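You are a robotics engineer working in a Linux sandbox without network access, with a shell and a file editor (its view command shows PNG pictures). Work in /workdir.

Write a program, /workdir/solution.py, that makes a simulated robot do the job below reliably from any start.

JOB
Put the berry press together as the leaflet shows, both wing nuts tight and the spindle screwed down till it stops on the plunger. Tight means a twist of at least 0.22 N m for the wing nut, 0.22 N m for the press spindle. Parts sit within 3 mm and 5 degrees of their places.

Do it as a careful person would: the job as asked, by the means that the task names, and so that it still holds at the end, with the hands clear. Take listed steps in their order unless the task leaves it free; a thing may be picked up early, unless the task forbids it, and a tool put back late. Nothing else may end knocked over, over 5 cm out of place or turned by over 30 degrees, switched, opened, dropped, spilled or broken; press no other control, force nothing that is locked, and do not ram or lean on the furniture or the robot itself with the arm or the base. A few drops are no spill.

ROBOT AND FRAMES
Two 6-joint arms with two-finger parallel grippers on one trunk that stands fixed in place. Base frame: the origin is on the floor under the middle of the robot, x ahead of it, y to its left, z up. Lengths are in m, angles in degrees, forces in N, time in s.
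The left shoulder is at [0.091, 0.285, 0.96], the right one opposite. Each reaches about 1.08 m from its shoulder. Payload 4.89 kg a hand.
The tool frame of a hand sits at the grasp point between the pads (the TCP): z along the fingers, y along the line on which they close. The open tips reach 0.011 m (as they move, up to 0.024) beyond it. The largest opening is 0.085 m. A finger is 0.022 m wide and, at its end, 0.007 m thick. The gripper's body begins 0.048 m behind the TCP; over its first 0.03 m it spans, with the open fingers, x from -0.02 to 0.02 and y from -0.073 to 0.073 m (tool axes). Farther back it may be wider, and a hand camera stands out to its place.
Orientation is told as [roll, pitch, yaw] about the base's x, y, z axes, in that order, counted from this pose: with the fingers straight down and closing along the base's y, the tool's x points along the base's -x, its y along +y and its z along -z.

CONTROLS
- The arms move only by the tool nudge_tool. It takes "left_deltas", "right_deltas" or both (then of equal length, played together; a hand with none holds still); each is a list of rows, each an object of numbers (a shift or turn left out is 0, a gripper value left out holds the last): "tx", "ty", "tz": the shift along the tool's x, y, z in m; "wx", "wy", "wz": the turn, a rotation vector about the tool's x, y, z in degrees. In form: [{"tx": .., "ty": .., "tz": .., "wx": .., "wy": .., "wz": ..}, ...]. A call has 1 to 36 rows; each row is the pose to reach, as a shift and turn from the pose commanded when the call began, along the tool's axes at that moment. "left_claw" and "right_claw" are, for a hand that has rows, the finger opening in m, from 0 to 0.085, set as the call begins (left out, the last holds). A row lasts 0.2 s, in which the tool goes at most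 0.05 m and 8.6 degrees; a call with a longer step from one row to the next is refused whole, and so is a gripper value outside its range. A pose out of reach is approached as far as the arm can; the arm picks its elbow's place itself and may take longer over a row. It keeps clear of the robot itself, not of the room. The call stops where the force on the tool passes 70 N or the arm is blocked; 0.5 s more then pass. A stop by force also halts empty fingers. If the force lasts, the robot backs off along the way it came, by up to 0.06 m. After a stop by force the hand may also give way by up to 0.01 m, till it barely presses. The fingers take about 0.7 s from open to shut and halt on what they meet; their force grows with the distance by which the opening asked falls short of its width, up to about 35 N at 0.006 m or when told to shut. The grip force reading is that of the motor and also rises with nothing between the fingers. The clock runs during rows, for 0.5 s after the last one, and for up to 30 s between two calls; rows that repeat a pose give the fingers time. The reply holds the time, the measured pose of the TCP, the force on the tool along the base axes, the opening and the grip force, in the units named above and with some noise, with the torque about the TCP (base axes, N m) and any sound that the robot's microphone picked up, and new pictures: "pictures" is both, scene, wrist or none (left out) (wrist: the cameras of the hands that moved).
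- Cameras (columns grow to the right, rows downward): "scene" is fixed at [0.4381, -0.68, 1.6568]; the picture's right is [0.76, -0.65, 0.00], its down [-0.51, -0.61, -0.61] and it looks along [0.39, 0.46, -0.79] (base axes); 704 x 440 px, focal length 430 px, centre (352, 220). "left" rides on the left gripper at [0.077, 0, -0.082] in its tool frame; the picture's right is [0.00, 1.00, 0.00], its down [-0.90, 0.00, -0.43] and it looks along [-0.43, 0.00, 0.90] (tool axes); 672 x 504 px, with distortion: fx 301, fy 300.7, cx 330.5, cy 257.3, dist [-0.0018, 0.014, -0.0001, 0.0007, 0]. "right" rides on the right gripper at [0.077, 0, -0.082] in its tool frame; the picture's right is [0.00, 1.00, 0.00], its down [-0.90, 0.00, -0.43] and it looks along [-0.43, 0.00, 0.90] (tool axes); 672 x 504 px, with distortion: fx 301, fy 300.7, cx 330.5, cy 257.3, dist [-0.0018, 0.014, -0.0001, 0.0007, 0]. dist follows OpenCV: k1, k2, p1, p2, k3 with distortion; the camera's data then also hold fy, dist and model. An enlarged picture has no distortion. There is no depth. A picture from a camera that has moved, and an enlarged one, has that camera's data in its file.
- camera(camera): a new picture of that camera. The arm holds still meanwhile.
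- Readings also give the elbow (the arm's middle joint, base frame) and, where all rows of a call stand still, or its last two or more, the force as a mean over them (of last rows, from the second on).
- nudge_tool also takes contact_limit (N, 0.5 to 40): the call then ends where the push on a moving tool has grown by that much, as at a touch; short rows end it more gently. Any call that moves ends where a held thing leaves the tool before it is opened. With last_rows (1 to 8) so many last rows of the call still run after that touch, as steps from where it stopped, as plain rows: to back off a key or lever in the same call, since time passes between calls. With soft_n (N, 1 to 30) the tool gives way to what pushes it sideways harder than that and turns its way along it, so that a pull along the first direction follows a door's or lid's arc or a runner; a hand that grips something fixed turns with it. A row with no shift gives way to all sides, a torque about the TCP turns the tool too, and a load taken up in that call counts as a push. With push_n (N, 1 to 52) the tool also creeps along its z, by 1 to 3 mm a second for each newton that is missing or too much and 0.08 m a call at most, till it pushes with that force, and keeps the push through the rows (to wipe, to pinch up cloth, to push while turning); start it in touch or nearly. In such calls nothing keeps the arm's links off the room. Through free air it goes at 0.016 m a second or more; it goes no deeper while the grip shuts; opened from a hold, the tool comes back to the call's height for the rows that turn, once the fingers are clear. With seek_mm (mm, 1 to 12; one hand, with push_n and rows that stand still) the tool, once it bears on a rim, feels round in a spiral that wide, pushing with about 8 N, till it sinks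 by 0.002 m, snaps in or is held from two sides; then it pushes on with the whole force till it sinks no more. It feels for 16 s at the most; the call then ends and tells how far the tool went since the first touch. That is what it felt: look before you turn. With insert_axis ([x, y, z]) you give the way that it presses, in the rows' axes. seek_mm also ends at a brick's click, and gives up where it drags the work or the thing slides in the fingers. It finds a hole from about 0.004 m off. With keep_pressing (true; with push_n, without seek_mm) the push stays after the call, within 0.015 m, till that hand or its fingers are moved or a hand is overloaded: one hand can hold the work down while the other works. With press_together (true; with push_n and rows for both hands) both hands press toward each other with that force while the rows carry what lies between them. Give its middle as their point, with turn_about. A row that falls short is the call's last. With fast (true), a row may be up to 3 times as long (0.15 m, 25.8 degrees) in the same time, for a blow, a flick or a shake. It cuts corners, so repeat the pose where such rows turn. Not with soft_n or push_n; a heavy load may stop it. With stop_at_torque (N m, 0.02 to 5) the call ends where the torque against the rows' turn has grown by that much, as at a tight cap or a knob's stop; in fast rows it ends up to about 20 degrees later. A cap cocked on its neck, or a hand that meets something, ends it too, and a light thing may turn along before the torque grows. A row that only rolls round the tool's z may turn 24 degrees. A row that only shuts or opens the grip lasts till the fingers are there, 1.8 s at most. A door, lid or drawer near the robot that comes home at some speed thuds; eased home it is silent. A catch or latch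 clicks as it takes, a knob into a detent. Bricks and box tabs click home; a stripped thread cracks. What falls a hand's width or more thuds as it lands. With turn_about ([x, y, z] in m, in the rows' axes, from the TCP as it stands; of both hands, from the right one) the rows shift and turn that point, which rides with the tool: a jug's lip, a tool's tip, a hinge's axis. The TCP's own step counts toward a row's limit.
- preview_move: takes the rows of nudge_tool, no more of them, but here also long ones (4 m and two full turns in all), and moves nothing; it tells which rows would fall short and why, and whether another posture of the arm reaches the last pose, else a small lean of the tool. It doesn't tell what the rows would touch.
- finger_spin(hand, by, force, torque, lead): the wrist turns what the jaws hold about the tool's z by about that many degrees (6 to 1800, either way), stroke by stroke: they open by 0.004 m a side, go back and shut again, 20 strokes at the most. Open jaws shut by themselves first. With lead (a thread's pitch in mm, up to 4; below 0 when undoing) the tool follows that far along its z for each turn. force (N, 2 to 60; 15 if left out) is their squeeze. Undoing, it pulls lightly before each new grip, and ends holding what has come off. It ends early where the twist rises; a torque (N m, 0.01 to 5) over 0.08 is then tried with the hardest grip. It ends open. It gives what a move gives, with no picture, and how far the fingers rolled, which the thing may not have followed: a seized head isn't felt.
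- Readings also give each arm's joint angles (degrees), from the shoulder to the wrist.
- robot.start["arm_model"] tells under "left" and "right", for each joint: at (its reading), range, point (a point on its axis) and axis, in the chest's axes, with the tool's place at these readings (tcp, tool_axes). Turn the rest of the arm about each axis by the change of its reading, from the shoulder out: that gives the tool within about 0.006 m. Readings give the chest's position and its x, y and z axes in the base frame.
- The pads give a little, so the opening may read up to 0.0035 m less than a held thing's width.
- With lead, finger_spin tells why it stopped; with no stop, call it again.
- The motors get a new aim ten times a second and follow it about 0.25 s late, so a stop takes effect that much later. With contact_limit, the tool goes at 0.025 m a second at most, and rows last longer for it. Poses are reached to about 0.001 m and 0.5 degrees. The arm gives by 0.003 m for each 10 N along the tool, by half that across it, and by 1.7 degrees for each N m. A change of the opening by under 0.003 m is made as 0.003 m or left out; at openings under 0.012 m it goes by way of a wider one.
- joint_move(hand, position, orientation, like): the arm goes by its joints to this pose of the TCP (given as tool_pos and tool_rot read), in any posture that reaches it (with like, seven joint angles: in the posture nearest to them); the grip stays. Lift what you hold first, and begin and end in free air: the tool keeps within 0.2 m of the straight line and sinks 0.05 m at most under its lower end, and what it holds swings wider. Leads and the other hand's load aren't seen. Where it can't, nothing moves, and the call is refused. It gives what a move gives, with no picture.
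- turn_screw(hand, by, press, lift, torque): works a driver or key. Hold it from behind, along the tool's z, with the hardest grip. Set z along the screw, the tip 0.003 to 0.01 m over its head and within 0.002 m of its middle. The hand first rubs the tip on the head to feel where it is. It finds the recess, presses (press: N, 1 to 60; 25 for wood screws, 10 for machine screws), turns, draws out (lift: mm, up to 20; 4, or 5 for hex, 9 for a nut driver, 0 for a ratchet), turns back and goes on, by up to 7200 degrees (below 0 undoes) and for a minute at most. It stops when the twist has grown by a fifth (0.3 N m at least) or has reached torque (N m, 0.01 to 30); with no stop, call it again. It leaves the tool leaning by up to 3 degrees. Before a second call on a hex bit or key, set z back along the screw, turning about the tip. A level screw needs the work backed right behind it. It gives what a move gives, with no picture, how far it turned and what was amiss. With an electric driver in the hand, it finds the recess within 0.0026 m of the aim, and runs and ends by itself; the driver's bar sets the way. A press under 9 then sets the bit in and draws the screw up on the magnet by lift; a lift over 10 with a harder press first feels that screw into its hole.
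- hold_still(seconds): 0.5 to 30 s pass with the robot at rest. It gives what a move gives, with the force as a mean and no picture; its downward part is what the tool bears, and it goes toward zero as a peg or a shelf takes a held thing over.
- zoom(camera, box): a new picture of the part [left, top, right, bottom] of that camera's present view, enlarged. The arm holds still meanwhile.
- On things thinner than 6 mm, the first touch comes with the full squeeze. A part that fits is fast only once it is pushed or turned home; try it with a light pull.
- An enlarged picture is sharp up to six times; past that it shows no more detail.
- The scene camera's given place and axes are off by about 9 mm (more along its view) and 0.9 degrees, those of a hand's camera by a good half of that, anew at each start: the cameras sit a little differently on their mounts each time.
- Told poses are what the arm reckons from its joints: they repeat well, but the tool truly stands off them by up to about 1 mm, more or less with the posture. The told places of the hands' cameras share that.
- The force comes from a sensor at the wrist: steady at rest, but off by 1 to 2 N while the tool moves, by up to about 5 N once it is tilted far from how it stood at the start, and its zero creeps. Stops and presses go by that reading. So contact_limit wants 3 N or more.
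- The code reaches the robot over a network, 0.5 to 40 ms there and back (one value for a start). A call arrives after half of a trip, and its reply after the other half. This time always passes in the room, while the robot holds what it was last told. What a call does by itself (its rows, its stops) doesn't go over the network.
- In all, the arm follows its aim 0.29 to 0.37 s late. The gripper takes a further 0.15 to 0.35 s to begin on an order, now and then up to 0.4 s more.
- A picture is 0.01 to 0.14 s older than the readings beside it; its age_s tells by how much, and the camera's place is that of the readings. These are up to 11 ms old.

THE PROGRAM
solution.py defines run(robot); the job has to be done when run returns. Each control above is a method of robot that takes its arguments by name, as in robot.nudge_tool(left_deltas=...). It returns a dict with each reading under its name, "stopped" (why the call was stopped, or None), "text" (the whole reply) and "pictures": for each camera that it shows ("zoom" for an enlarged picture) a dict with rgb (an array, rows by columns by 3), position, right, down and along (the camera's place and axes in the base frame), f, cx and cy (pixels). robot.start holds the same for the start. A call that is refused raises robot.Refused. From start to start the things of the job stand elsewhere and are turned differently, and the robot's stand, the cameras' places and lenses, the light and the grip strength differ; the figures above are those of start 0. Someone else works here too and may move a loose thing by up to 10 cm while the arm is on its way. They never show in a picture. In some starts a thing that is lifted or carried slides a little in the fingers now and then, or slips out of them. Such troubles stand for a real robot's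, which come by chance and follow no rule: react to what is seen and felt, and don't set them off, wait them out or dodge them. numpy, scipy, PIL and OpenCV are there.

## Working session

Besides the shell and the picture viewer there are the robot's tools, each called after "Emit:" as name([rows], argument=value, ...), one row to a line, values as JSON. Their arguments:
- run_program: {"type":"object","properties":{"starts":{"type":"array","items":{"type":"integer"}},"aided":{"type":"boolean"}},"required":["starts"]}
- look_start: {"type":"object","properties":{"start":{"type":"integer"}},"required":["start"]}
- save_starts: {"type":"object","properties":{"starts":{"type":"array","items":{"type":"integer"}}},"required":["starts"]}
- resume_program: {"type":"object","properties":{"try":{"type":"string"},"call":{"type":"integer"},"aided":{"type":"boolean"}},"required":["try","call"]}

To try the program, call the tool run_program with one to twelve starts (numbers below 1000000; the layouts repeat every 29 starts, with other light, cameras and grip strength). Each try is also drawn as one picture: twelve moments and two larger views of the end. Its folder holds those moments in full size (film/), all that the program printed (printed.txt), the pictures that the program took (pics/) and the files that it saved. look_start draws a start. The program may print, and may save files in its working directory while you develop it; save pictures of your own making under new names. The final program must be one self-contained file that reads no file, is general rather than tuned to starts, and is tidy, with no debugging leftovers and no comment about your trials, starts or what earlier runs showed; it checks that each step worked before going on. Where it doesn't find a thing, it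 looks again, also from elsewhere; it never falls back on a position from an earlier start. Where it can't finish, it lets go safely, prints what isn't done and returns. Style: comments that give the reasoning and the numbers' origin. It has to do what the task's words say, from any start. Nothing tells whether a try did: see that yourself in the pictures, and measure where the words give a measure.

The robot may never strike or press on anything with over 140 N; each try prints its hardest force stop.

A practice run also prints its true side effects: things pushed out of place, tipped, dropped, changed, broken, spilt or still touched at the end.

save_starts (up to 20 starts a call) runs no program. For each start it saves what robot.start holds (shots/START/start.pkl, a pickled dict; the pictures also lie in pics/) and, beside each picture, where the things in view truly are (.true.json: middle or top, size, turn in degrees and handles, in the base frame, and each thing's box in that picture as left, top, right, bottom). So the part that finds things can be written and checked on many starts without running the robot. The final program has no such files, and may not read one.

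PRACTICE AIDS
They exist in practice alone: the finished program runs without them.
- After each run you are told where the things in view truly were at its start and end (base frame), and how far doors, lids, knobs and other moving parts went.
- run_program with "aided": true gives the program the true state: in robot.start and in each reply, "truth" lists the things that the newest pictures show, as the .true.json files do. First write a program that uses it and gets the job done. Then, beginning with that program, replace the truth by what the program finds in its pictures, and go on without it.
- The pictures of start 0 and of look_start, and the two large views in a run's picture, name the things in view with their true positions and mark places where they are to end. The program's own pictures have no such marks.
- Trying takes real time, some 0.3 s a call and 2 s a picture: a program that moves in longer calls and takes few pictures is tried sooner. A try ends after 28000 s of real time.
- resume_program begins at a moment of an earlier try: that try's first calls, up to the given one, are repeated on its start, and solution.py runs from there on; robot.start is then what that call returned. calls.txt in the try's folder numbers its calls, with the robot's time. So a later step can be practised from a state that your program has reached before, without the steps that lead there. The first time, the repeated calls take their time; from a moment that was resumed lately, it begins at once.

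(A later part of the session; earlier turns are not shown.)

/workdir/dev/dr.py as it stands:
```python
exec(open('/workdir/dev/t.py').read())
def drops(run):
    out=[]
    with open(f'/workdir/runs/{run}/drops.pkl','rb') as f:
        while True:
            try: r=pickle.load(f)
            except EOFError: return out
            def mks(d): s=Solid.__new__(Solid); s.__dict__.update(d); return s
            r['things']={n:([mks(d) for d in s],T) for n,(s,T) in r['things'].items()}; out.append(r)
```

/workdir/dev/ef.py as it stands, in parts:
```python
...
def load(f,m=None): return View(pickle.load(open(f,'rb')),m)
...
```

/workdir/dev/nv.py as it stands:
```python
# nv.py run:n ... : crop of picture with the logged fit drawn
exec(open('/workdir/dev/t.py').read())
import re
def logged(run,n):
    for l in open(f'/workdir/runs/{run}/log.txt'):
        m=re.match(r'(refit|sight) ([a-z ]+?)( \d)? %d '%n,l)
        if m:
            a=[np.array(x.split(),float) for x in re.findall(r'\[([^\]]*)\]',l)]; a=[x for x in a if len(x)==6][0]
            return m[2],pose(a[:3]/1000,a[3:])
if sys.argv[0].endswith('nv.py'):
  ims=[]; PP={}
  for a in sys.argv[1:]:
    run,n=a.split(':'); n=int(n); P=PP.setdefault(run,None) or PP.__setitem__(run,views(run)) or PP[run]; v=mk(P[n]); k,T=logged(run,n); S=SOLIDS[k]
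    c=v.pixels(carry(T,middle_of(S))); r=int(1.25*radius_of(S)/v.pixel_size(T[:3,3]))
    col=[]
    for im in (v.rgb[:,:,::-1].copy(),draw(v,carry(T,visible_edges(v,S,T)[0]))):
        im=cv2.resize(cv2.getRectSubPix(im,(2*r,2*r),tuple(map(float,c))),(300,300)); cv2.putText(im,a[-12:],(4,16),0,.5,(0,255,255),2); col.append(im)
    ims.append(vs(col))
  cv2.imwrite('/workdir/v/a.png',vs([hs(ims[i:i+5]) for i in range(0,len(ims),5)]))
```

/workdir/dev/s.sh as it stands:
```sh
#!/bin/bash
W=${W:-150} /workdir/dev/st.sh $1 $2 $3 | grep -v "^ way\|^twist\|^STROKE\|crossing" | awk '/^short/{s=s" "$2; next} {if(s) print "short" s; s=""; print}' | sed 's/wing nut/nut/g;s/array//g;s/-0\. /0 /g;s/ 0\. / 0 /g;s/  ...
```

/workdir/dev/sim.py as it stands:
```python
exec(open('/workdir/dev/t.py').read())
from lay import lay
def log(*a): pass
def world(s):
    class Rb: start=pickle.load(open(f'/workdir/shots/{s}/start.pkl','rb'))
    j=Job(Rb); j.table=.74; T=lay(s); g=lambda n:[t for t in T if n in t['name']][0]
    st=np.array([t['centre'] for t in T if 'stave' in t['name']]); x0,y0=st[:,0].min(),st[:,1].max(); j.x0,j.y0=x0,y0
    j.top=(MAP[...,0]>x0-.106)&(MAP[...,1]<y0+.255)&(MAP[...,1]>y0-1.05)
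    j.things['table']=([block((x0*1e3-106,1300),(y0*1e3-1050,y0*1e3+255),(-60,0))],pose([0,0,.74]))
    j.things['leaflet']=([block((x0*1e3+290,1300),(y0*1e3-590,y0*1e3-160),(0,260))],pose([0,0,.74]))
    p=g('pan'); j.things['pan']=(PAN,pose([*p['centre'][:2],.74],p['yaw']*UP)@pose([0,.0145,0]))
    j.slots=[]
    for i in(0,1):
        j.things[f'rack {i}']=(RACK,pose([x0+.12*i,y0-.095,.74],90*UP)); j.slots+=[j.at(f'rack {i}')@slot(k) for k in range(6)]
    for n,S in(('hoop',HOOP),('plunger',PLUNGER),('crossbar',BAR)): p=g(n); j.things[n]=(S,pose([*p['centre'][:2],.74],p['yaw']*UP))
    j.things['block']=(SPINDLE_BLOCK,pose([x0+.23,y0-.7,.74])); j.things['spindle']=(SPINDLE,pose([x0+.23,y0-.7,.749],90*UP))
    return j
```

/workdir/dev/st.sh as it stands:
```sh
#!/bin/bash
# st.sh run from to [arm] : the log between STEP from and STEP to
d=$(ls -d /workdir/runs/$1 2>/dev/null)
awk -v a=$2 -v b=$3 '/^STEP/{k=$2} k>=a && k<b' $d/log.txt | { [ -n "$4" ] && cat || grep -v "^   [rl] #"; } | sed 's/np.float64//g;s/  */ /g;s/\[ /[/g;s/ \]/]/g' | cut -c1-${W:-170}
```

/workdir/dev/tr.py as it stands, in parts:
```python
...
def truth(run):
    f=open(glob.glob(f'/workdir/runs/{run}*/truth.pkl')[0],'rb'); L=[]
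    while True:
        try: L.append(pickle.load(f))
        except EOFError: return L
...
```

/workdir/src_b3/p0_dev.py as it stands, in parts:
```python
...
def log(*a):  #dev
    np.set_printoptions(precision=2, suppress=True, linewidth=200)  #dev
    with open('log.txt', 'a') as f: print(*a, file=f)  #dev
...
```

```bash
cd /workdir; grep -A8 "^DRAG" runs/028_start6/log.txt | cut -c1-150 | head -12; python - <<'E'
import pickle
f=open('runs/028_start7/truth.pkl','rb'); last=None
while True:
    try: n,p,t=pickle.load(f)
    except EOFError: break
    if 440<n<530:
        for x in t:
            if 'cross' in x['name']: print(n,p,{k:v for k,v in x.items() if k!='box'})
E
cat dev/dry.py | head -70; cat dev/f3.py
```

```text
DRAG [ 826.9 -191.5  811.2  170.8   56.9    0. ] [ 733.9 -219.2  811.2  170.8   56.9    0. ]
   r #75 t144 [ 420.3 -620.2  938.9] err [ 0.2 -0.3 -0.5] [0.2 0.1 0. ] F [0.4 0.2 0.7] Tz 0.010 w 0.0 c0   
   l #76 t150 [420.8 620.1 941.1] err [0.8 0.1 1.1] [0.2 0.1 0.1] F [-0.4 -1.3  0.5] Tz 0.000 w 85.1    
   r #77 t158 [ 826.8 -191.9  849.8] err [-0.1 -0.4 -1.3] [-0.2 -0.3 -0. ] F [-0.3  0.   0.5] Tz 0.000 w 0.0    
   r #78 t161 [ 826.4 -191.1  811.4] err [-0.5  0.4  0.3] [-0.2  0.3 -0. ] F [-0.5 -0.2  0.9] Tz 0.000 w 0.0  {'contact_limit': 8}  
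   r #79 t165 [ 739.5 -217.6  812.3] err [5.6 1.6 1.2] [ 0.4 -1.  -0. ] F [18.8  5.4 -1.4] Tz -0.110 w 0.0    
   r #80 t166 [ 748.2 -214.8  810.9] err [-5.7 -1.5 -1.4] [-0.3  1.2  0.2] F [-0.7  0.   0.1] Tz -0.020 w 0.0    
   r #81 t168 [ 748.4 -215.5 1010.8] err [ 0.2 -0.7 -0.3] [ 0.  0. -0.] F [-0.4  0.2 -0.6] Tz -0.020 w 0.0    
   r #82 t173 [ 811.7 -196.7 1025.4] err [-0.1 -0.8  0.2] [ 0.2 -0.   0. ] F [-1.   0.1  0.8] Tz -0.020 w 0.0    
441 140 {'name': 'crossbar', 'centre': [0.762, -0.191, 0.968], 'size': [0.228, 0.03, 0.026], 'yaw': 157.0, 'tilt': 1, 'foot_top_z': [0.955, 0.982]}
442 140 {'name': 'crossbar', 'centre': [0.762, -0.192, 0.965], 'size': [0.228, 0.03, 0.026], 'yaw': 157.0, 'tilt': 1, 'foot_top_z': [0.952, 0.978]}
443 140 {'name': 'crossbar', 'centre': [0.762, -0.192, 0.968], 'size': [0.228, 0.03, 0.026], 'yaw': 157.0, 'tilt': 1, 'foot_top_z': [0.954, 0.981]}
444 140 {'name': 'crossbar', 'centre': [0.759, -0.189, 0.968], 'size': [0.228, 0.03, 0.026], 'yaw': 157.0, 'tilt': 1, 'foot_top_z': [0.954, 0.981]}
445 140 {'name': 'crossbar', 'centre': [0.759, -0.188, 0.965], 'size': [0.228, 0.03, 0.026], 'yaw': 157.0, 'tilt': 1, 'foot_top_z': [0.95, 0.979]}
446 140 {'name': 'crossbar', 'centre': [0.76, -0.188, 0.968], 'size': [0.228, 0.03, 0.026], 'yaw': 157.0, 'tilt': 1, 'foot_top_z': [0.954, 0.981]}
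447 140 {'name': 'crossbar', 'centre': [0.765, -0.191, 0.967], 'size': [0.228, 0.03, 0.026], 'yaw': 157.0, 'tilt': 1, 'foot_top_z': [0.954, 0.98]}
448 140 {'name': 'crossbar', 'centre': [0.765, -0.191, 0.965], 'size': [0.228, 0.03, 0.026], 'yaw': 157.0, 'tilt': 1, 'foot_top_z': [0.952, 0.978]}
449 140 {'name': 'crossbar', 'centre': [0.762, -0.189, 0.973], 'size': [0.228, 0.03, 0.026], 'yaw': 157.0, 'tilt': 1, 'foot_top_z': [0.959, 0.986]}
450 140 {'name': 'crossbar', 'centre': [0.799, -0.498, 0.776], 'size': [0.228, 0.03, 0.026], 'yaw': 114.0, 'tilt': 1, 'foot_top_z': [0.761, 0.79]}
451 140 {'name': 'crossbar', 'centre': [0.799, -0.498, 0.775], 'size': [0.228, 0.03, 0.026], 'yaw': 114.0, 'tilt': 1, 'foot_top_z': [0.761, 0.79]}
452 141 {'name': 'crossbar', 'centre': [0.798, -0.498, 0.777], 'size': [0.228, 0.03, 0.026], 'yaw': 113.0, 'tilt': 0, 'foot_top_z': [0.764, 0.79]}
453 141 {'name': 'crossbar', 'centre': [0.798, -0.499, 0.754], 'size': [0.228, 0.03, 0.026], 'yaw': 113.0, 'tilt': 0, 'foot_top_z': [0.741, 0.768]}
454 141 {'name': 'crossbar', 'centre': [0.798, -0.499, 0.753], 'size': [0.228, 0.03, 0.026], 'yaw': 113.0, 'tilt': 0, 'foot_top_z': [0.74, 0.766]}
455 141 {'name': 'crossbar', 'centre': [0.798, -0.499, 0.753], 'size': [0.228, 0.03, 0.026], 'yaw': 113.0, 'tilt': 0, 'foot_top_z': [0.74, 0.766]}
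456 141 {'name': 'crossbar', 'centre': [0.798, -0.499, 0.753], 'size': [0.228, 0.03, 0.026], 'yaw': 113.0, 'tilt': 0, 'foot_top_z': [0.74, 0.766]}
457 141 {'name': 'crossbar', 'centre': [0.798, -0.499, 0.753], 'size': [0.228, 0.03, 0.026], 'yaw': 113.0, 'tilt': 0, 'foot_top_z': [0.74, 0.766]}
458 141 {'name': 'crossbar', 'centre': [0.798, -0.499, 0.753], 'size': [0.228, 0.03, 0.026], 'yaw': 113.0, 'tilt': 0, 'foot_top_z': [0.74, 0.766]}
459 142 {'name': 'crossbar', 'centre': [0.798, -0.499, 0.753], 'size': [0.228, 0.03, 0.026], 'yaw': 113.0, 'tilt': 0, 'foot_top_z': [0.74, 0.766]}
460 142 {'name': 'crossbar', 'centre': [0.798, -0.499, 0.753], 'size': [0.228, 0.03, 0.026], 'yaw': 113.0, 'tilt': 0, 'foot_top_z': [0.74, 0.766]}
461 143 {'name': 'crossbar', 'centre': [0.798, -0.499, 0.753], 'size': [0.228, 0.03, 0.026], 'yaw': 113.0, 'tilt': 0, 'foot_top_z': [0.74, 0.766]}
462 143 {'name': 'crossbar', 'centre': [0.798, -0.499, 0.753], 'size': [0.228, 0.03, 0.026], 'yaw': 113.0, 'tilt': 0, 'foot_top_z': [0.74, 0.766]}
463 144 {'name': 'crossbar', 'centre': [0.798, -0.499, 0.753], 'size': [0.228, 0.03, 0.026], 'yaw': 113.0, 'tilt': 0, 'foot_top_z': [0.74, 0.766]}
464 144 {'name': 'crossbar', 'centre': [0.798, -0.499, 0.753], 'size': [0.228, 0.03, 0.026], 'yaw': 113.0, 'tilt': 0, 'foot_top_z': [0.74, 0.766]}
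465 145 {'name': 'crossbar', 'centre': [0.798, -0.499, 0.753], 'size': [0.228, 0.03, 0.026], 'yaw': 113.0, 'tilt': 0, 'foot_top_z': [0.74, 0.766]}
466 146 {'name': 'crossbar', 'centre': [0.798, -0.499, 0.753], 'size': [0.228, 0.03, 0.026], 'yaw': 113.0, 'tilt': 0, 'foot_top_z': [0.74, 0.766]}
467 146 {'name': 'crossbar', 'centre': [0.798, -0.499, 0.753], 'size': [0.228, 0.03, 0.026], 'yaw': 113.0, 'tilt': 0, 'foot_top_z': [0.74, 0.766]}
468 146 {'name': 'crossbar', 'centre': [0.798, -0.499, 0.753], 'size': [0.228, 0.03, 0.026], 'yaw': 113.0, 'tilt': 0, 'foot_top_z': [0.74, 0.766]}
469 146 {'name': 'crossbar', 'centre': [0.798, -0.499, 0.753], 'size': [0.228, 0.03, 0.026], 'yaw': 113.0, 'tilt': 0, 'foot_top_z': [0.74, 0.766]}
470 147 {'name': 'crossbar', 'centre': [0.798, -0.499, 0.753], 'size': [0.228, 0.03, 0.026], 'yaw': 113.0, 'tilt': 0, 'foot_top_z': [0.74, 0.766]}
471 148 {'name': 'crossbar', 'centre': [0.798, -0.499, 0.753], 'size': [0.228, 0.03, 0.026], 'yaw': 113.0, 'tilt': 0, 'foot_top_z': [0.74, 0.766]}
472 148 {'name': 'crossbar', 'centre': [0.798, -0.499, 0.753], 'size': [0.228, 0.03, 0.026], 'yaw': 113.0, 'tilt': 0, 'foot_top_z': [0.74, 0.766]}
473 149 {'name': 'crossbar', 'centre': [0.798, -0.499, 0.753], 'size': [0.228, 0.03, 0.026], 'yaw': 113.0, 'tilt': 0, 'foot_top_z': [0.74, 0.766]}
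474 150 {'name': 'crossbar', 'centre': [0.798, -0.499, 0.753], 'size': [0.228, 0.03, 0.026], 'yaw': 113.0, 'tilt': 0, 'foot_top_z': [0.74, 0.766]}
475 150 {'name': 'crossbar', 'centre': [0.798, -0.499, 0.753], 'size': [0.228, 0.03, 0.026], 'yaw': 113.0, 'tilt': 0, 'foot_top_z': [0.74, 0.766]}
476 150 {'name': 'crossbar', 'centre': [0.798, -0.499, 0.753], 'size': [0.228, 0.03, 0.026], 'yaw': 113.0, 'tilt': 0, 'foot_top_z': [0.74, 0.766]}
477 151 {'name': 'crossbar', 'centre': [0.798, -0.499, 0.753], 'size': [0.228, 0.03, 0.026], 'yaw': 113.0, 'tilt': 0, 'foot_top_z': [0.74, 0.766]}
478 151 {'name': 'crossbar', 'centre': [0.798, -0.499, 0.753], 'size': [0.228, 0.03, 0.026], 'yaw': 113.0, 'tilt': 0, 'foot_top_z': [0.74, 0.766]}
479 152 {'name': 'crossbar', 'centre': [0.798, -0.499, 0.753], 'size': [0.228, 0.03, 0.026], 'yaw': 113.0, 'tilt': 0, 'foot_top_z': [0.74, 0.766]}
480 152 {'name': 'crossbar', 'centre': [0.798, -0.499, 0.753], 'size': [0.228, 0.03, 0.026], 'yaw': 113.0, 'tilt': 0, 'foot_top_z': [0.74, 0.766]}
481 153 {'name': 'crossbar', 'centre': [0.798, -0.499, 0.753], 'size': [0.228, 0.03, 0.026], 'yaw': 113.0, 'tilt': 0, 'foot_top_z': [0.74, 0.766]}
482 153 {'name': 'crossbar', 'centre': [0.798, -0.499, 0.753], 'size': [0.228, 0.03, 0.026], 'yaw': 113.0, 'tilt': 0, 'foot_top_z': [0.74, 0.766]}
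483 154 {'name': 'crossbar', 'centre': [0.798, -0.499, 0.753], 'size': [0.228, 0.03, 0.026], 'yaw': 113.0, 'tilt': 0, 'foot_top_z': [0.74, 0.766]}
484 154 {'name': 'crossbar', 'centre': [0.798, -0.499, 0.753], 'size': [0.228, 0.03, 0.026], 'yaw': 113.0, 'tilt': 0, 'foot_top_z': [0.74, 0.766]}
485 155 {'name': 'crossbar', 'centre': [0.798, -0.499, 0.753], 'size': [0.228, 0.03, 0.026], 'yaw': 113.0, 'tilt': 0, 'foot_top_z': [0.74, 0.766]}
486 155 {'name': 'crossbar', 'centre': [0.798, -0.499, 0.753], 'size': [0.228, 0.03, 0.026], 'yaw': 113.0, 'tilt': 0, 'foot_top_z': [0.74, 0.766]}
487 156 {'name': 'crossbar', 'centre': [0.798, -0.499, 0.753], 'size': [0.228, 0.03, 0.026], 'yaw': 113.0, 'tilt': 0, 'foot_top_z': [0.74, 0.766]}
488 156 {'name': 'crossbar', 'centre': [0.798, -0.499, 0.753], 'size': [0.228, 0.03, 0.026], 'yaw': 113.0, 'tilt': 0, 'foot_top_z': [0.74, 0.766]}
489 156 {'name': 'crossbar', 'centre': [0.798, -0.499, 0.753], 'size': [0.228, 0.03, 0.026], 'yaw': 113.0, 'tilt': 0, 'foot_top_z': [0.74, 0.766]}
490 157 {'name': 'crossbar', 'centre': [0.798, -0.499, 0.753], 'size': [0.228, 0.03, 0.026], 'yaw': 113.0, 'tilt': 0, 'foot_top_z': [0.74, 0.766]}
491 157 {'name': 'crossbar', 'centre': [0.798, -0.499, 0.753], 'size': [0.228, 0.03, 0.026], 'yaw': 113.0, 'tilt': 0, 'foot_top_z': [0.74, 0.766]}
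492 158 {'name': 'crossbar', 'centre': [0.798, -0.499, 0.753], 'size': [0.228, 0.03, 0.026], 'yaw': 113.0, 'tilt': 0, 'foot_top_z': [0.74, 0.766]}
493 158 {'name': 'crossbar', 'centre': [0.798, -0.499, 0.753], 'size': [0.228, 0.03, 0.026], 'yaw': 113.0, 'tilt': 0, 'foot_top_z': [0.74, 0.766]}
494 159 {'name': 'crossbar', 'centre': [0.798, -0.499, 0.753], 'size': [0.228, 0.03, 0.026], 'yaw': 113.0, 'tilt': 0, 'foot_top_z': [0.74, 0.766]}
495 159 {'name': 'crossbar', 'centre': [0.798, -0.499, 0.753], 'size': [0.228, 0.03, 0.026], 'yaw': 113.0, 'tilt': 0, 'foot_top_z': [0.74, 0.766]}
496 160 {'name': 'crossbar', 'centre': [0.798, -0.499, 0.753], 'size': [0.228, 0.03, 0.026], 'yaw': 113.0, 'tilt': 0, 'foot_top_z': [0.74, 0.766]}
497 160 {'name': 'crossbar', 'centre': [0.798, -0.499, 0.753], 'size': [0.228, 0.03, 0.026], 'yaw': 113.0, 'tilt': 0, 'foot_top_z': [0.74, 0.766]}
498 161 {'name': 'crossbar', 'centre': [0.798, -0.499, 0.753], 'size': [0.228, 0.03, 0.026], 'yaw': 113.0, 'tilt': 0, 'foot_top_z': [0.74, 0.766]}
499 161 {'name': 'crossbar', 'centre': [0.798, -0.499, 0.753], 'size': [0.228, 0.03, 0.026], 'yaw': 113.0, 'tilt': 0, 'foot_top_z': [0.74, 0.766]}
500 162 {'name': 'crossbar', 'centre': [0.798, -0.499, 0.753], 'size': [0.228, 0.03, 0.026], 'yaw': 113.0, 'tilt': 0, 'foot_top_z': [0.74, 0.766]}
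501 162 {'name': 'crossbar', 'centre': [0.798, -0.499, 0.753], 'size': [0.228, 0.03, 0.026], 'yaw': 113.0, 'tilt': 0, 'foot_top_z': [0.74, 0.766]}
502 162 {'name': 'crossbar', 'centre': [0.798, -0.499, 0.753], 'size': [0.228, 0.03, 0.026], 'yaw': 113.0, 'tilt': 0, 'foot_top_z': [0.74, 0.766]}
503 163 {'name': 'crossbar', 'centre': [0.798, -0.499, 0.753], 'size': [0.228, 0.03, 0.026], 'yaw': 113.0, 'tilt': 0, 'foot_top_z': [0.74, 0.766]}
504 163 {'name': 'crossbar', 'centre': [0.798, -0.499, 0.753], 'size': [0.228, 0.03, 0.026], 'yaw': 113.0, 'tilt': 0, 'foot_top_z': [0.74, 0.766]}
505 164 {'name': 'crossbar', 'centre': [0.798, -0.499, 0.753], 'size': [0.228, 0.03, 0.026], 'yaw': 113.0, 'tilt': 0, 'foot_top_z': [0.74, 0.766]}
506 164 {'name': 'crossbar', 'centre': [0.798, -0.499, 0.753], 'size': [0.228, 0.03, 0.026], 'yaw': 113.0, 'tilt': 0, 'foot_top_z': [0.74, 0.766]}
507 165 {'name': 'crossbar', 'centre': [0.798, -0.499, 0.753], 'size': [0.228, 0.03, 0.026], 'yaw': 113.0, 'tilt': 0, 'foot_top_z': [0.74, 0.766]}
508 165 {'name': 'crossbar', 'centre': [0.798, -0.499, 0.753], 'size': [0.228, 0.03, 0.026], 'yaw': 113.0, 'tilt': 0, 'foot_top_z': [0.74, 0.766]}
509 166 {'name': 'crossbar', 'centre': [0.798, -0.499, 0.753], 'size': [0.228, 0.03, 0.026], 'yaw': 113.0, 'tilt': 0, 'foot_top_z': [0.74, 0.766]}
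510 166 {'name': 'crossbar', 'centre': [0.798, -0.499, 0.753], 'size': [0.228, 0.03, 0.026], 'yaw': 113.0, 'tilt': 0, 'foot_top_z': [0.74, 0.766]}
511 167 {'name': 'crossbar', 'centre': [0.798, -0.499, 0.753], 'size': [0.228, 0.03, 0.026], 'yaw': 113.0, 'tilt': 0, 'foot_top_z': [0.74, 0.766]}
512 167 {'name': 'crossbar', 'centre': [0.798, -0.499, 0.753], 'size': [0.228, 0.03, 0.026], 'yaw': 113.0, 'tilt': 0, 'foot_top_z': [0.74, 0.766]}
513 168 {'name': 'crossbar', 'centre': [0.798, -0.499, 0.753], 'size': [0.228, 0.03, 0.026], 'yaw': 113.0, 'tilt': 0, 'foot_top_z': [0.74, 0.766]}
514 168 {'name': 'crossbar', 'centre': [0.818, -0.595, 0.753], 'size': [0.228, 0.03, 0.026], 'yaw': 113.0, 'tilt': 0, 'foot_top_z': [0.74, 0.766]}
515 168 {'name': 'crossbar', 'centre': [0.818, -0.595, 0.753], 'size': [0.228, 0.03, 0.026], 'yaw': 113.0, 'tilt': 0, 'foot_top_z': [0.74, 0.766]}
516 169 {'name': 'crossbar', 'centre': [0.818, -0.595, 0.753], 'size': [0.228, 0.03, 0.026], 'yaw': 113.0, 'tilt': 0, 'foot_top_z': [0.74, 0.766]}
517 169 {'name': 'crossbar', 'centre': [0.818, -0.595, 0.753], 'size': [0.228, 0.03, 0.026], 'yaw': 113.0, 'tilt': 0, 'foot_top_z': [0.74, 0.766]}
518 169 {'name': 'crossbar', 'centre': [0.818, -0.595, 0.753], 'size': [0.228, 0.03, 0.026], 'yaw': 113.0, 'tilt': 0, 'foot_top_z': [0.74, 0.766]}
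519 169 {'name': 'crossbar', 'centre': [0.818, -0.595, 0.753], 'size': [0.228, 0.03, 0.026], 'yaw': 113.0, 'tilt': 0, 'foot_top_z': [0.74, 0.766]}
520 169 {'name': 'crossbar', 'centre': [0.818, -0.595, 0.753], 'size': [0.228, 0.03, 0.026], 'yaw': 113.0, 'tilt': 0, 'foot_top_z': [0.74, 0.766]}
521 170 {'name': 'crossbar', 'centre': [0.818, -0.595, 0.753], 'size': [0.228, 0.03, 0.026], 'yaw': 113.0, 'tilt': 0, 'foot_top_z': [0.74, 0.766]}
522 170 {'name': 'crossbar', 'centre': [0.818, -0.595, 0.753], 'size': [0.228, 0.03, 0.026], 'yaw': 113.0, 'tilt': 0, 'foot_top_z': [0.74, 0.766]}
523 171 {'name': 'crossbar', 'centre': [0.818, -0.595, 0.753], 'size': [0.228, 0.03, 0.026], 'yaw': 113.0, 'tilt': 0, 'foot_top_z': [0.74, 0.766]}
524 171 {'name': 'crossbar', 'centre': [0.818, -0.595, 0.753], 'size': [0.228, 0.03, 0.026], 'yaw': 113.0, 'tilt': 0, 'foot_top_z': [0.74, 0.766]}
525 172 {'name': 'crossbar', 'centre': [0.818, -0.595, 0.753], 'size': [0.228, 0.03, 0.026], 'yaw': 113.0, 'tilt': 0, 'foot_top_z': [0.74, 0.766]}
526 172 {'name': 'crossbar', 'centre': [0.818, -0.595, 0.753], 'size': [0.228, 0.03, 0.026], 'yaw': 113.0, 'tilt': 0, 'foot_top_z': [0.74, 0.766]}
527 173 {'name': 'crossbar', 'centre': [0.818, -0.595, 0.753], 'size': [0.228, 0.03, 0.026], 'yaw': 113.0, 'tilt': 0, 'foot_top_z': [0.74, 0.766]}
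528 173 {'name': 'crossbar', 'centre': [0.818, -0.595, 0.753], 'size': [0.228, 0.03, 0.026], 'yaw': 113.0, 'tilt': 0, 'foot_top_z': [0.74, 0.766]}
529 174 {'name': 'crossbar', 'centre': [0.818, -0.595, 0.753], 'size': [0.228, 0.03, 0.026], 'yaw': 113.0, 'tilt': 0, 'foot_top_z': [0.74, 0.766]}
# dry.py layouts... : kinematic dry run with perfect perception
exec(open('/workdir/dev/sim.py').read())
VERB='-v' in sys.argv
def log(*a):
    if VERB: print(*a)
STAT={}
def play(self,poses,claw=None,**o):
    for T in poses:
        if self.posture(T)[0]>STRETCH+.008 or abs(self.posture(T)[1])>171: STAT['far']=STAT.get('far',0)+1; log('FAR',self.posture(T))
    self.told=self.aim=poses[-1]; self.stopped=None; STAT['rows']=STAT.get('rows',0)+len(poses)+2.5; STAT['calls']=STAT.get('calls',0)+1
    if claw is not None: self.width=claw if claw>0 else getattr(self,'gw',0)
Arm.play=play; Arm.look=lambda *a,**k:None; Grip.holds=lambda s,a:True
class Dry(Job):
    def refit(s,*a,**k): return True
    def triangulate(s,*a,**k): return True
    def sight(s,name,*a,**k):
        arm=s.nearest(s.middle(name))
        return any(s.travel(arm,T,.085) for T in islice(s.viewpoints(arm,s.middle(name),.16+radius_of(s.things[name][0])),3))
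    def hunt(s,*a): return True
    def sight_pan(s): return s.sight("pan")
    def take(s,move,lift=True): move.arm.gw=move.grip.width; s.mv.append(move.arm.side[0]+move.name[0]); Job.take(s,move,lift)
    def in_hand(s,*a): pass
    def lower(s,goal): s.move.arm.move(goal@s.held); return 0
    def tighten(s): return True
    def screw(s,name,th):
        s.regrip(name,th,False); s.place(name,shifted(s.at(name),(th.seat-th.start)*UP)); s.let_go(th.opening)
def setup(s,seed=None):
    j=world(s); j.__class__=Dry; j.mv=[]; STAT.clear()
    for k,T in enumerate(j.slots): j.things[f'stave {k}']=(STAVE,T)
    rng=np.random.default_rng(s if seed is None else seed)
    nuts=[t for t in lay(s) if 'nut' in t['name']]
    for k in range(2):
        if k<len(nuts) and seed is None: p,yaw=np.r_[nuts[k]['centre'][:2],.74],nuts[k]['yaw']
        else:
            ok=(j.room()>.024)&(MAP[...,0]<j.x0+.3)&(abs(MAP[...,1]-j.y0+.05)<.17); p=MAP[ok][rng.integers(ok.sum())]+.74*UP; yaw=rng.uniform(0,360)
        j.things[f'wing nut {k}']=(NUT,pose(p,yaw*UP)@pose([0,12*MM,NUT_RADIUS*MM],90*X))
    if seed is not None: shake(j,rng)
    return j
def dry(s,seed=None):
    t=time.time(); j=setup(s,seed); msg='ok'
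    try:
        for name,step in j.steps()[1:]: step()
    except Trouble as e: msg='FAIL '+name+': '+str(e)
    print(s,seed,msg,' '.join(j.mv).replace('rs ','+').replace('ls ','-'),STAT,'%.0fs'%(time.time()-t),flush=True); return j
def shake(j,rng):
    for n in ('hoop','plunger','crossbar'):
        S,T=j.things[n]
        for _ in range(50):
            U=shifted(T,rng.uniform(.03,.1)*toward(rng.uniform(0,360)))@spin(rng.uniform(-30,30)); P=carry(U,skin(S))
            if least_gap(P,np.zeros(len(P)),j.others(n,'table'))>.012 and P[:,0].min()>j.x0-.1 and P[:,1].min()>j.y0-1.04: j.things[n]=(S,U); break
if sys.argv[0].endswith('dry.py'):
    for a in sys.argv[1:]:
        if a!='-v': dry(*map(int,a.split(':')))
# f3.py starts : the real hunt/inspect on recorded drops, then the planner
import sys; ARGS=sys.argv[1:]; sys.argv=['x']
exec(open('/workdir/dev/dry.py').read())
exec(open('/workdir/dev/dr.py').read().split('\n',1)[1])
for s in ARGS:
    run=f'027_start{s}'; P=views(run); ims=[]; out=[]; old=pickle.load(open(f'/workdir/v/f{s}.pkl','rb'))
    for i,r in enumerate(drops(run)):
        t0=time.time(); j=setup(int(s)); j.things=dict(r['things']); j.table,j.top=r['table'],r['top']; name=r['name']; S=SOLIDS[kind_of(name)]
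        j.things[name]=(S,r['G']); j.fallen[name]=shifted(r['G'],.5*UP)
        W=[mk(P[n]) for n in r['wide']]; C=[mk(P[n]) for n in r['close']]
        for v in W+C: v.n=0
        Q=[]
        def inspect(name,rough):
            if np.linalg.norm(carry(rough,middle_of(S))-old[i][1])>radius_of(S): Q.append('other'); return 0.,rough
            it=iter(C); j.circle=lambda *a:C; Arm.look=lambda *a:next(it); q,T=Job.inspect(j,name,rough); Q.append(round(q,2)); return q,T
        j.inspect=inspect; under=np.array([*j.middle(name)[:2],j.table+.03])
        ok=Job.hunt(j,name,W,under-.22,under+.22); T=j.at(name); out.append((T,ok))
        print(s,i,name,'%.0fs'%(time.time()-t0),r.get('truth',{}).get('centre'),r.get('truth',{}).get('tilt'),(j.middle(name)*1000).round(),round(angle_between(T[:3,2],UP)),ok,Q,flush=True)
        v=C[2] if len(C)>2 else C[0]; im=draw(v,carry(T,visible_edges(v,S,T)[0])); im=cv2.resize(im,None,fx=.6,fy=.6,interpolation=cv2.INTER_AREA); cv2.putText(im,f"{s}:{i} {name}",(4,16),0,.5,(0,255,255),2); ims.append(im)
    while len(ims)%5: ims.append(ims[0]*0)
    cv2.imwrite(f'/workdir/v/d{s}.png',vs([hs(ims[i:i+5]) for i in range(0,len(ims),5)])); pickle.dump(out,open(f'/workdir/v/g{s}.pkl','wb'))
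```

```bash
cd /workdir; python - <<'E'
import re,glob,collections
S=collections.defaultdict(list)
for f in sorted(glob.glob('runs/028*/log.txt')):
    cur=None; seq=[]
    for l in open(f):
        if l.startswith('TAKE') or l.startswith('MISHAP') or l.startswith('STEP'):
            if seq: S[cur].append(seq)
            seq=[]
            if l.startswith('TAKE'): cur=re.match(r'TAKE \w+ ([a-z ]+)',l)[1].strip()
        if l.startswith('short'): seq.append(float(l.split()[1]))
for k,v in S.items(): print(k,'final',sorted(s[-1] for s in v),'pecks',[len(s) for s in v if len(s)>1])
E
W=135 dev/s.sh 028_start1 16 17 | grep -v "^refit nut.*moved.*0\.[6-9]" | head -60
```

```text
stave final [-2.7, -2.3, -2.1, -2.1, -1.8, -1.8, -1.7, -1.7, -1.6, -1.6, -1.5, -1.4, -1.4, -1.3, -1.3, -1.3, -1.2, -1.2, -1.2, -1.2, -1.1, -1.1, -1.1, -1.1, -1.1, -1.0, -1.0, -1.0, -0.9, -0.9, -0.9, -0.9, -0.9, -0.8, -0.8, -0.8, -0.7, -0.7, -0.7, -0.7, -0.6, -0.6, -0.6, -0.5, -0.5, -0.5, -0.4, -0.4, -0.3, -0.3, -0.3, -0.3, -0.2, -0.2, -0.1, 0.0, 0.0, 0.2, 0.2, 0.3, 0.4] pecks [2]
hoop final [-1.6, -1.5, -1.3, -1.2] pecks []
plunger final [-2.2, -1.6, -1.5, -1.3] pecks []
crossbar final [-2.6, -2.3, -1.7, -1.4, -1.3, -1.1, -0.2, 29.2, 29.8, 30.1] pecks [13, 13, 12, 13]
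wing nut final [-2.8, -2.5, -1.0, -0.8, -0.7, -0.6, -0.5, -0.3, -0.3, -0.2, -0.1, -0.1, -0.0, -0.0, 0.1, 0.4, 0.5, 0.6, 0.7, 0.8, 0.8, 0.8, 1.0, 1.2, 2.6, 7.8, 8.2, 8.5, 8.7] pecks [3, 3, 3, 13, 13, 13, 13]
spindle final [-2.9, 1.0, 1.5] pecks []
STEP 16 call 361 real 768
sight nut 0 117 [966. 80.] [963.2 93.3 748.9 90.8 -3.4 24.7] from last [0. -2.] 0.47 0.99
TAKE left nut 0 [963.2 93.3 748.9 90.8 -3.4 24.7] -> [678.5 -31.9 749.1 76.8 -48.3 -22.4] grip [2.8 16.6 14.3 39.2 95. -116.5] 0.0
in hand nut 0 119 [-0.1 -0.3 0.1 0.1 0.1 -0.1] 0.25
in hand nut 0 120 [0.1 -0.2 2.8 0.6 0 -0.] 0.22 0.24 0.22 0.13 0.15
short -0.3
refit nut 0 121 [680.7 -33.2 749.1 78.2 -48.1 -21.9] moved [2.2 -1.3 -0.] 0.18
sight nut 0 123 [660. -38.] [671.1 -29.5 748.9 93.2 -30. -51.8] from last [-10. 2.] 0.36 0.99
sight nut 0 125 [660. -40.] [671.6 -31.3 749.1 72.8 -54.5 -29.9] from last [-10. -0.] 0.74 0.99
TAKE right nut 0 [671.6 -31.3 749.1 72.8 -54.5 -29.9] -> [670. -340. 740. 0 0 -120.] grip [4.8 14.9 21.5 77. -105.6 39.7] 0.05
MISHAP the first nut 0 call 399 the nut is not in the fingers 
pan 127 [808.2 -177.1 739.4 0 0 -87.] moved [3.3 -0.3 -0.5] 0.39
pan 127 [808.2 -177.1 739.4 0 0 -87.] moved [3.3 -0.3 -0.5] 0.39
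sight nut 0 131 [686. -30.] [690.9 -17.4 748.8 87.2 -31.7 -2.1] from last [27. 8.] 0.57 0.99
TAKE right nut 0 [690.9 -17.4 748.8 87.2 -31.7 -2.1] -> [668.2 -328.4 750.2 93.2 -8.1 21.] grip [5.2 15.4 10.9 -18.7 -114.1 119.9]
refit nut 0 132 [691.3 -17. 748.8 87.2 -31.8 -2.2] moved [0.4 0.5 -0.] 0.39
in hand nut 0 133 [-0.2 -0.8 0 0.6 0.1 -0.5] 0.29
in hand nut 0 134 [-0.4 -0.2 2.5 1.3 -0.7 -0.3] 0.34 0.37 0.41 0.14 0.15
short -2.5
sight nut 0 137 [672. -342.] [670.1 -328. 749.1 86.6 20.3 -8.] from last [3. -2.] 0.76 0.99
TAKE right nut 0 [670.1 -328. 749.1 86.6 20.3 -8.] -> [670. -350. 740. 0 0 60.] grip [-4.8 14.6 21.7 76.9 106.3 -39.1] 0.054
in hand nut 0 139 [0 -0.2 0.3 0.1 0.1 0.4] 0.72
in hand nut 0 140 [0. 0.1 0.3 -0.2 0.2 0.1] 0.7 0.65 0.36 0.38 0.31
short -0.3
sight nut 0 143 [668. -350.] [669.3 -349.3 739.8 -0.8 1. 61.1] from last [0. -1.] 0.82 0.99
refit post 144 [810.8 -273.6 741.4 -0.1 -0.1 -87.4] moved [1.1 0.1 1.5] 0.77
refit post 145 [810.6 -273.8 741.6 0.1 -0.2 -87.5] moved [-0.2 -0.2 0.2] 0.82
TAKE right nut 0 [669.3 -349.3 739.8 -0.8 1. 61.1] -> [811.1 -273.5 942. 0 0 90.] grip [0 0 26.9 0 180. 0.] 0.03
in hand nut 0 147 [0.8 0.6 0.1 -0.2 -0.3 -0.1] 0.92
in hand nut 0 148 [-0.1 0 -0.4 0.7 0.2 -0.5] 0.54 0.39 0.4 0.42 0.38
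short 9.0 9.2 0.8
refit nut 0 150 [812.5 -267.4 942. 0.1 0.1 74.4] moved [-1.2 3.6 -0.2] 0.32
MISHAP the first nut 1 call 479 the nut is not where it should be 
pan 151 [808.1 -176.9 739.6 0 0 -87.3] moved [3.2 -0.1 -0.4] 0.41
pan 151 [808.1 -176.9 739.6 0 0 -87.3] moved [3.2 -0.1 -0.4] 0.41
sight spindle 155 [930. -450.] [930.7 -449.8 748.3 0 0 89.5] from last [-1. -1.] 0.73 0.92
sight nut 1 157 [892. 42.] [878.2 41.5 749.1 72.8 72.7 70.3] from last [2. 0.] 0.68 0.99
hunt nut 0 158 6 (0.15, ([809.8, -273.5, 942.8])) (0.3, ([1025.3, -410.3, 778.4])) (0.27, ([1023.8, -384.9, 810.9])
inspect nut 0 164 6 [1025.3 -410.3 778.4] [1026.1 -401.1 760.8 -0.7 45.2 -42.] tilt 44 0.18
inspect nut 0 170 6 [1023.8 -384.9 810.9] [1063.1 -387.1 843.6 -22.5 -85.5 123.] tilt 69 0.16
inspect nut 0 176 6 [1011.1 -379.9 826.4] [1012.5 -368.8 821.4 70.2 34.7 91.6] tilt 69 0.16
inspect nut 0 182 6 [809.8 -273.5 942.8] [810.4 -273.3 943.3 -0.2 0.5 -65.9] tilt 1 0.49
TAKE right nut 0 [810.4 -273.3 943.3 0 0 -65.9] -> [810.4 -273.3 943.3 0 0 -65.9] grip [0 0 26.9 0 180. 0.] 0.03
in hand nut 0 189 [0.5 0.3 0.2 0.1 0.4 0.1] 0.85
```

```bash
cd /workdir; python dev/nv.py 028_start1:117 028_start1:121 028_start1:123 028_start1:125 028_start1:131 028_start1:132 028_start1:137 028_start1:143 028_start1:157 028_start1:150; python - <<'E'
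import pickle
f=open('runs/028_start1/truth.pkl','rb'); last={}
while True:
    try: n,p,t=pickle.load(f)
    except EOFError: break
    if 116<p<141:
        for x in t:
            if 'nut' in x['name']:
                k=(tuple(x['centre']),x['yaw'],x.get('tilt'),tuple(x.get('foot_top_z',())))
                if last.get(x['name'])!=k: print(n,p,x['name'],k)
                last[x['name']]=k
E
```

```text
(no output)
```

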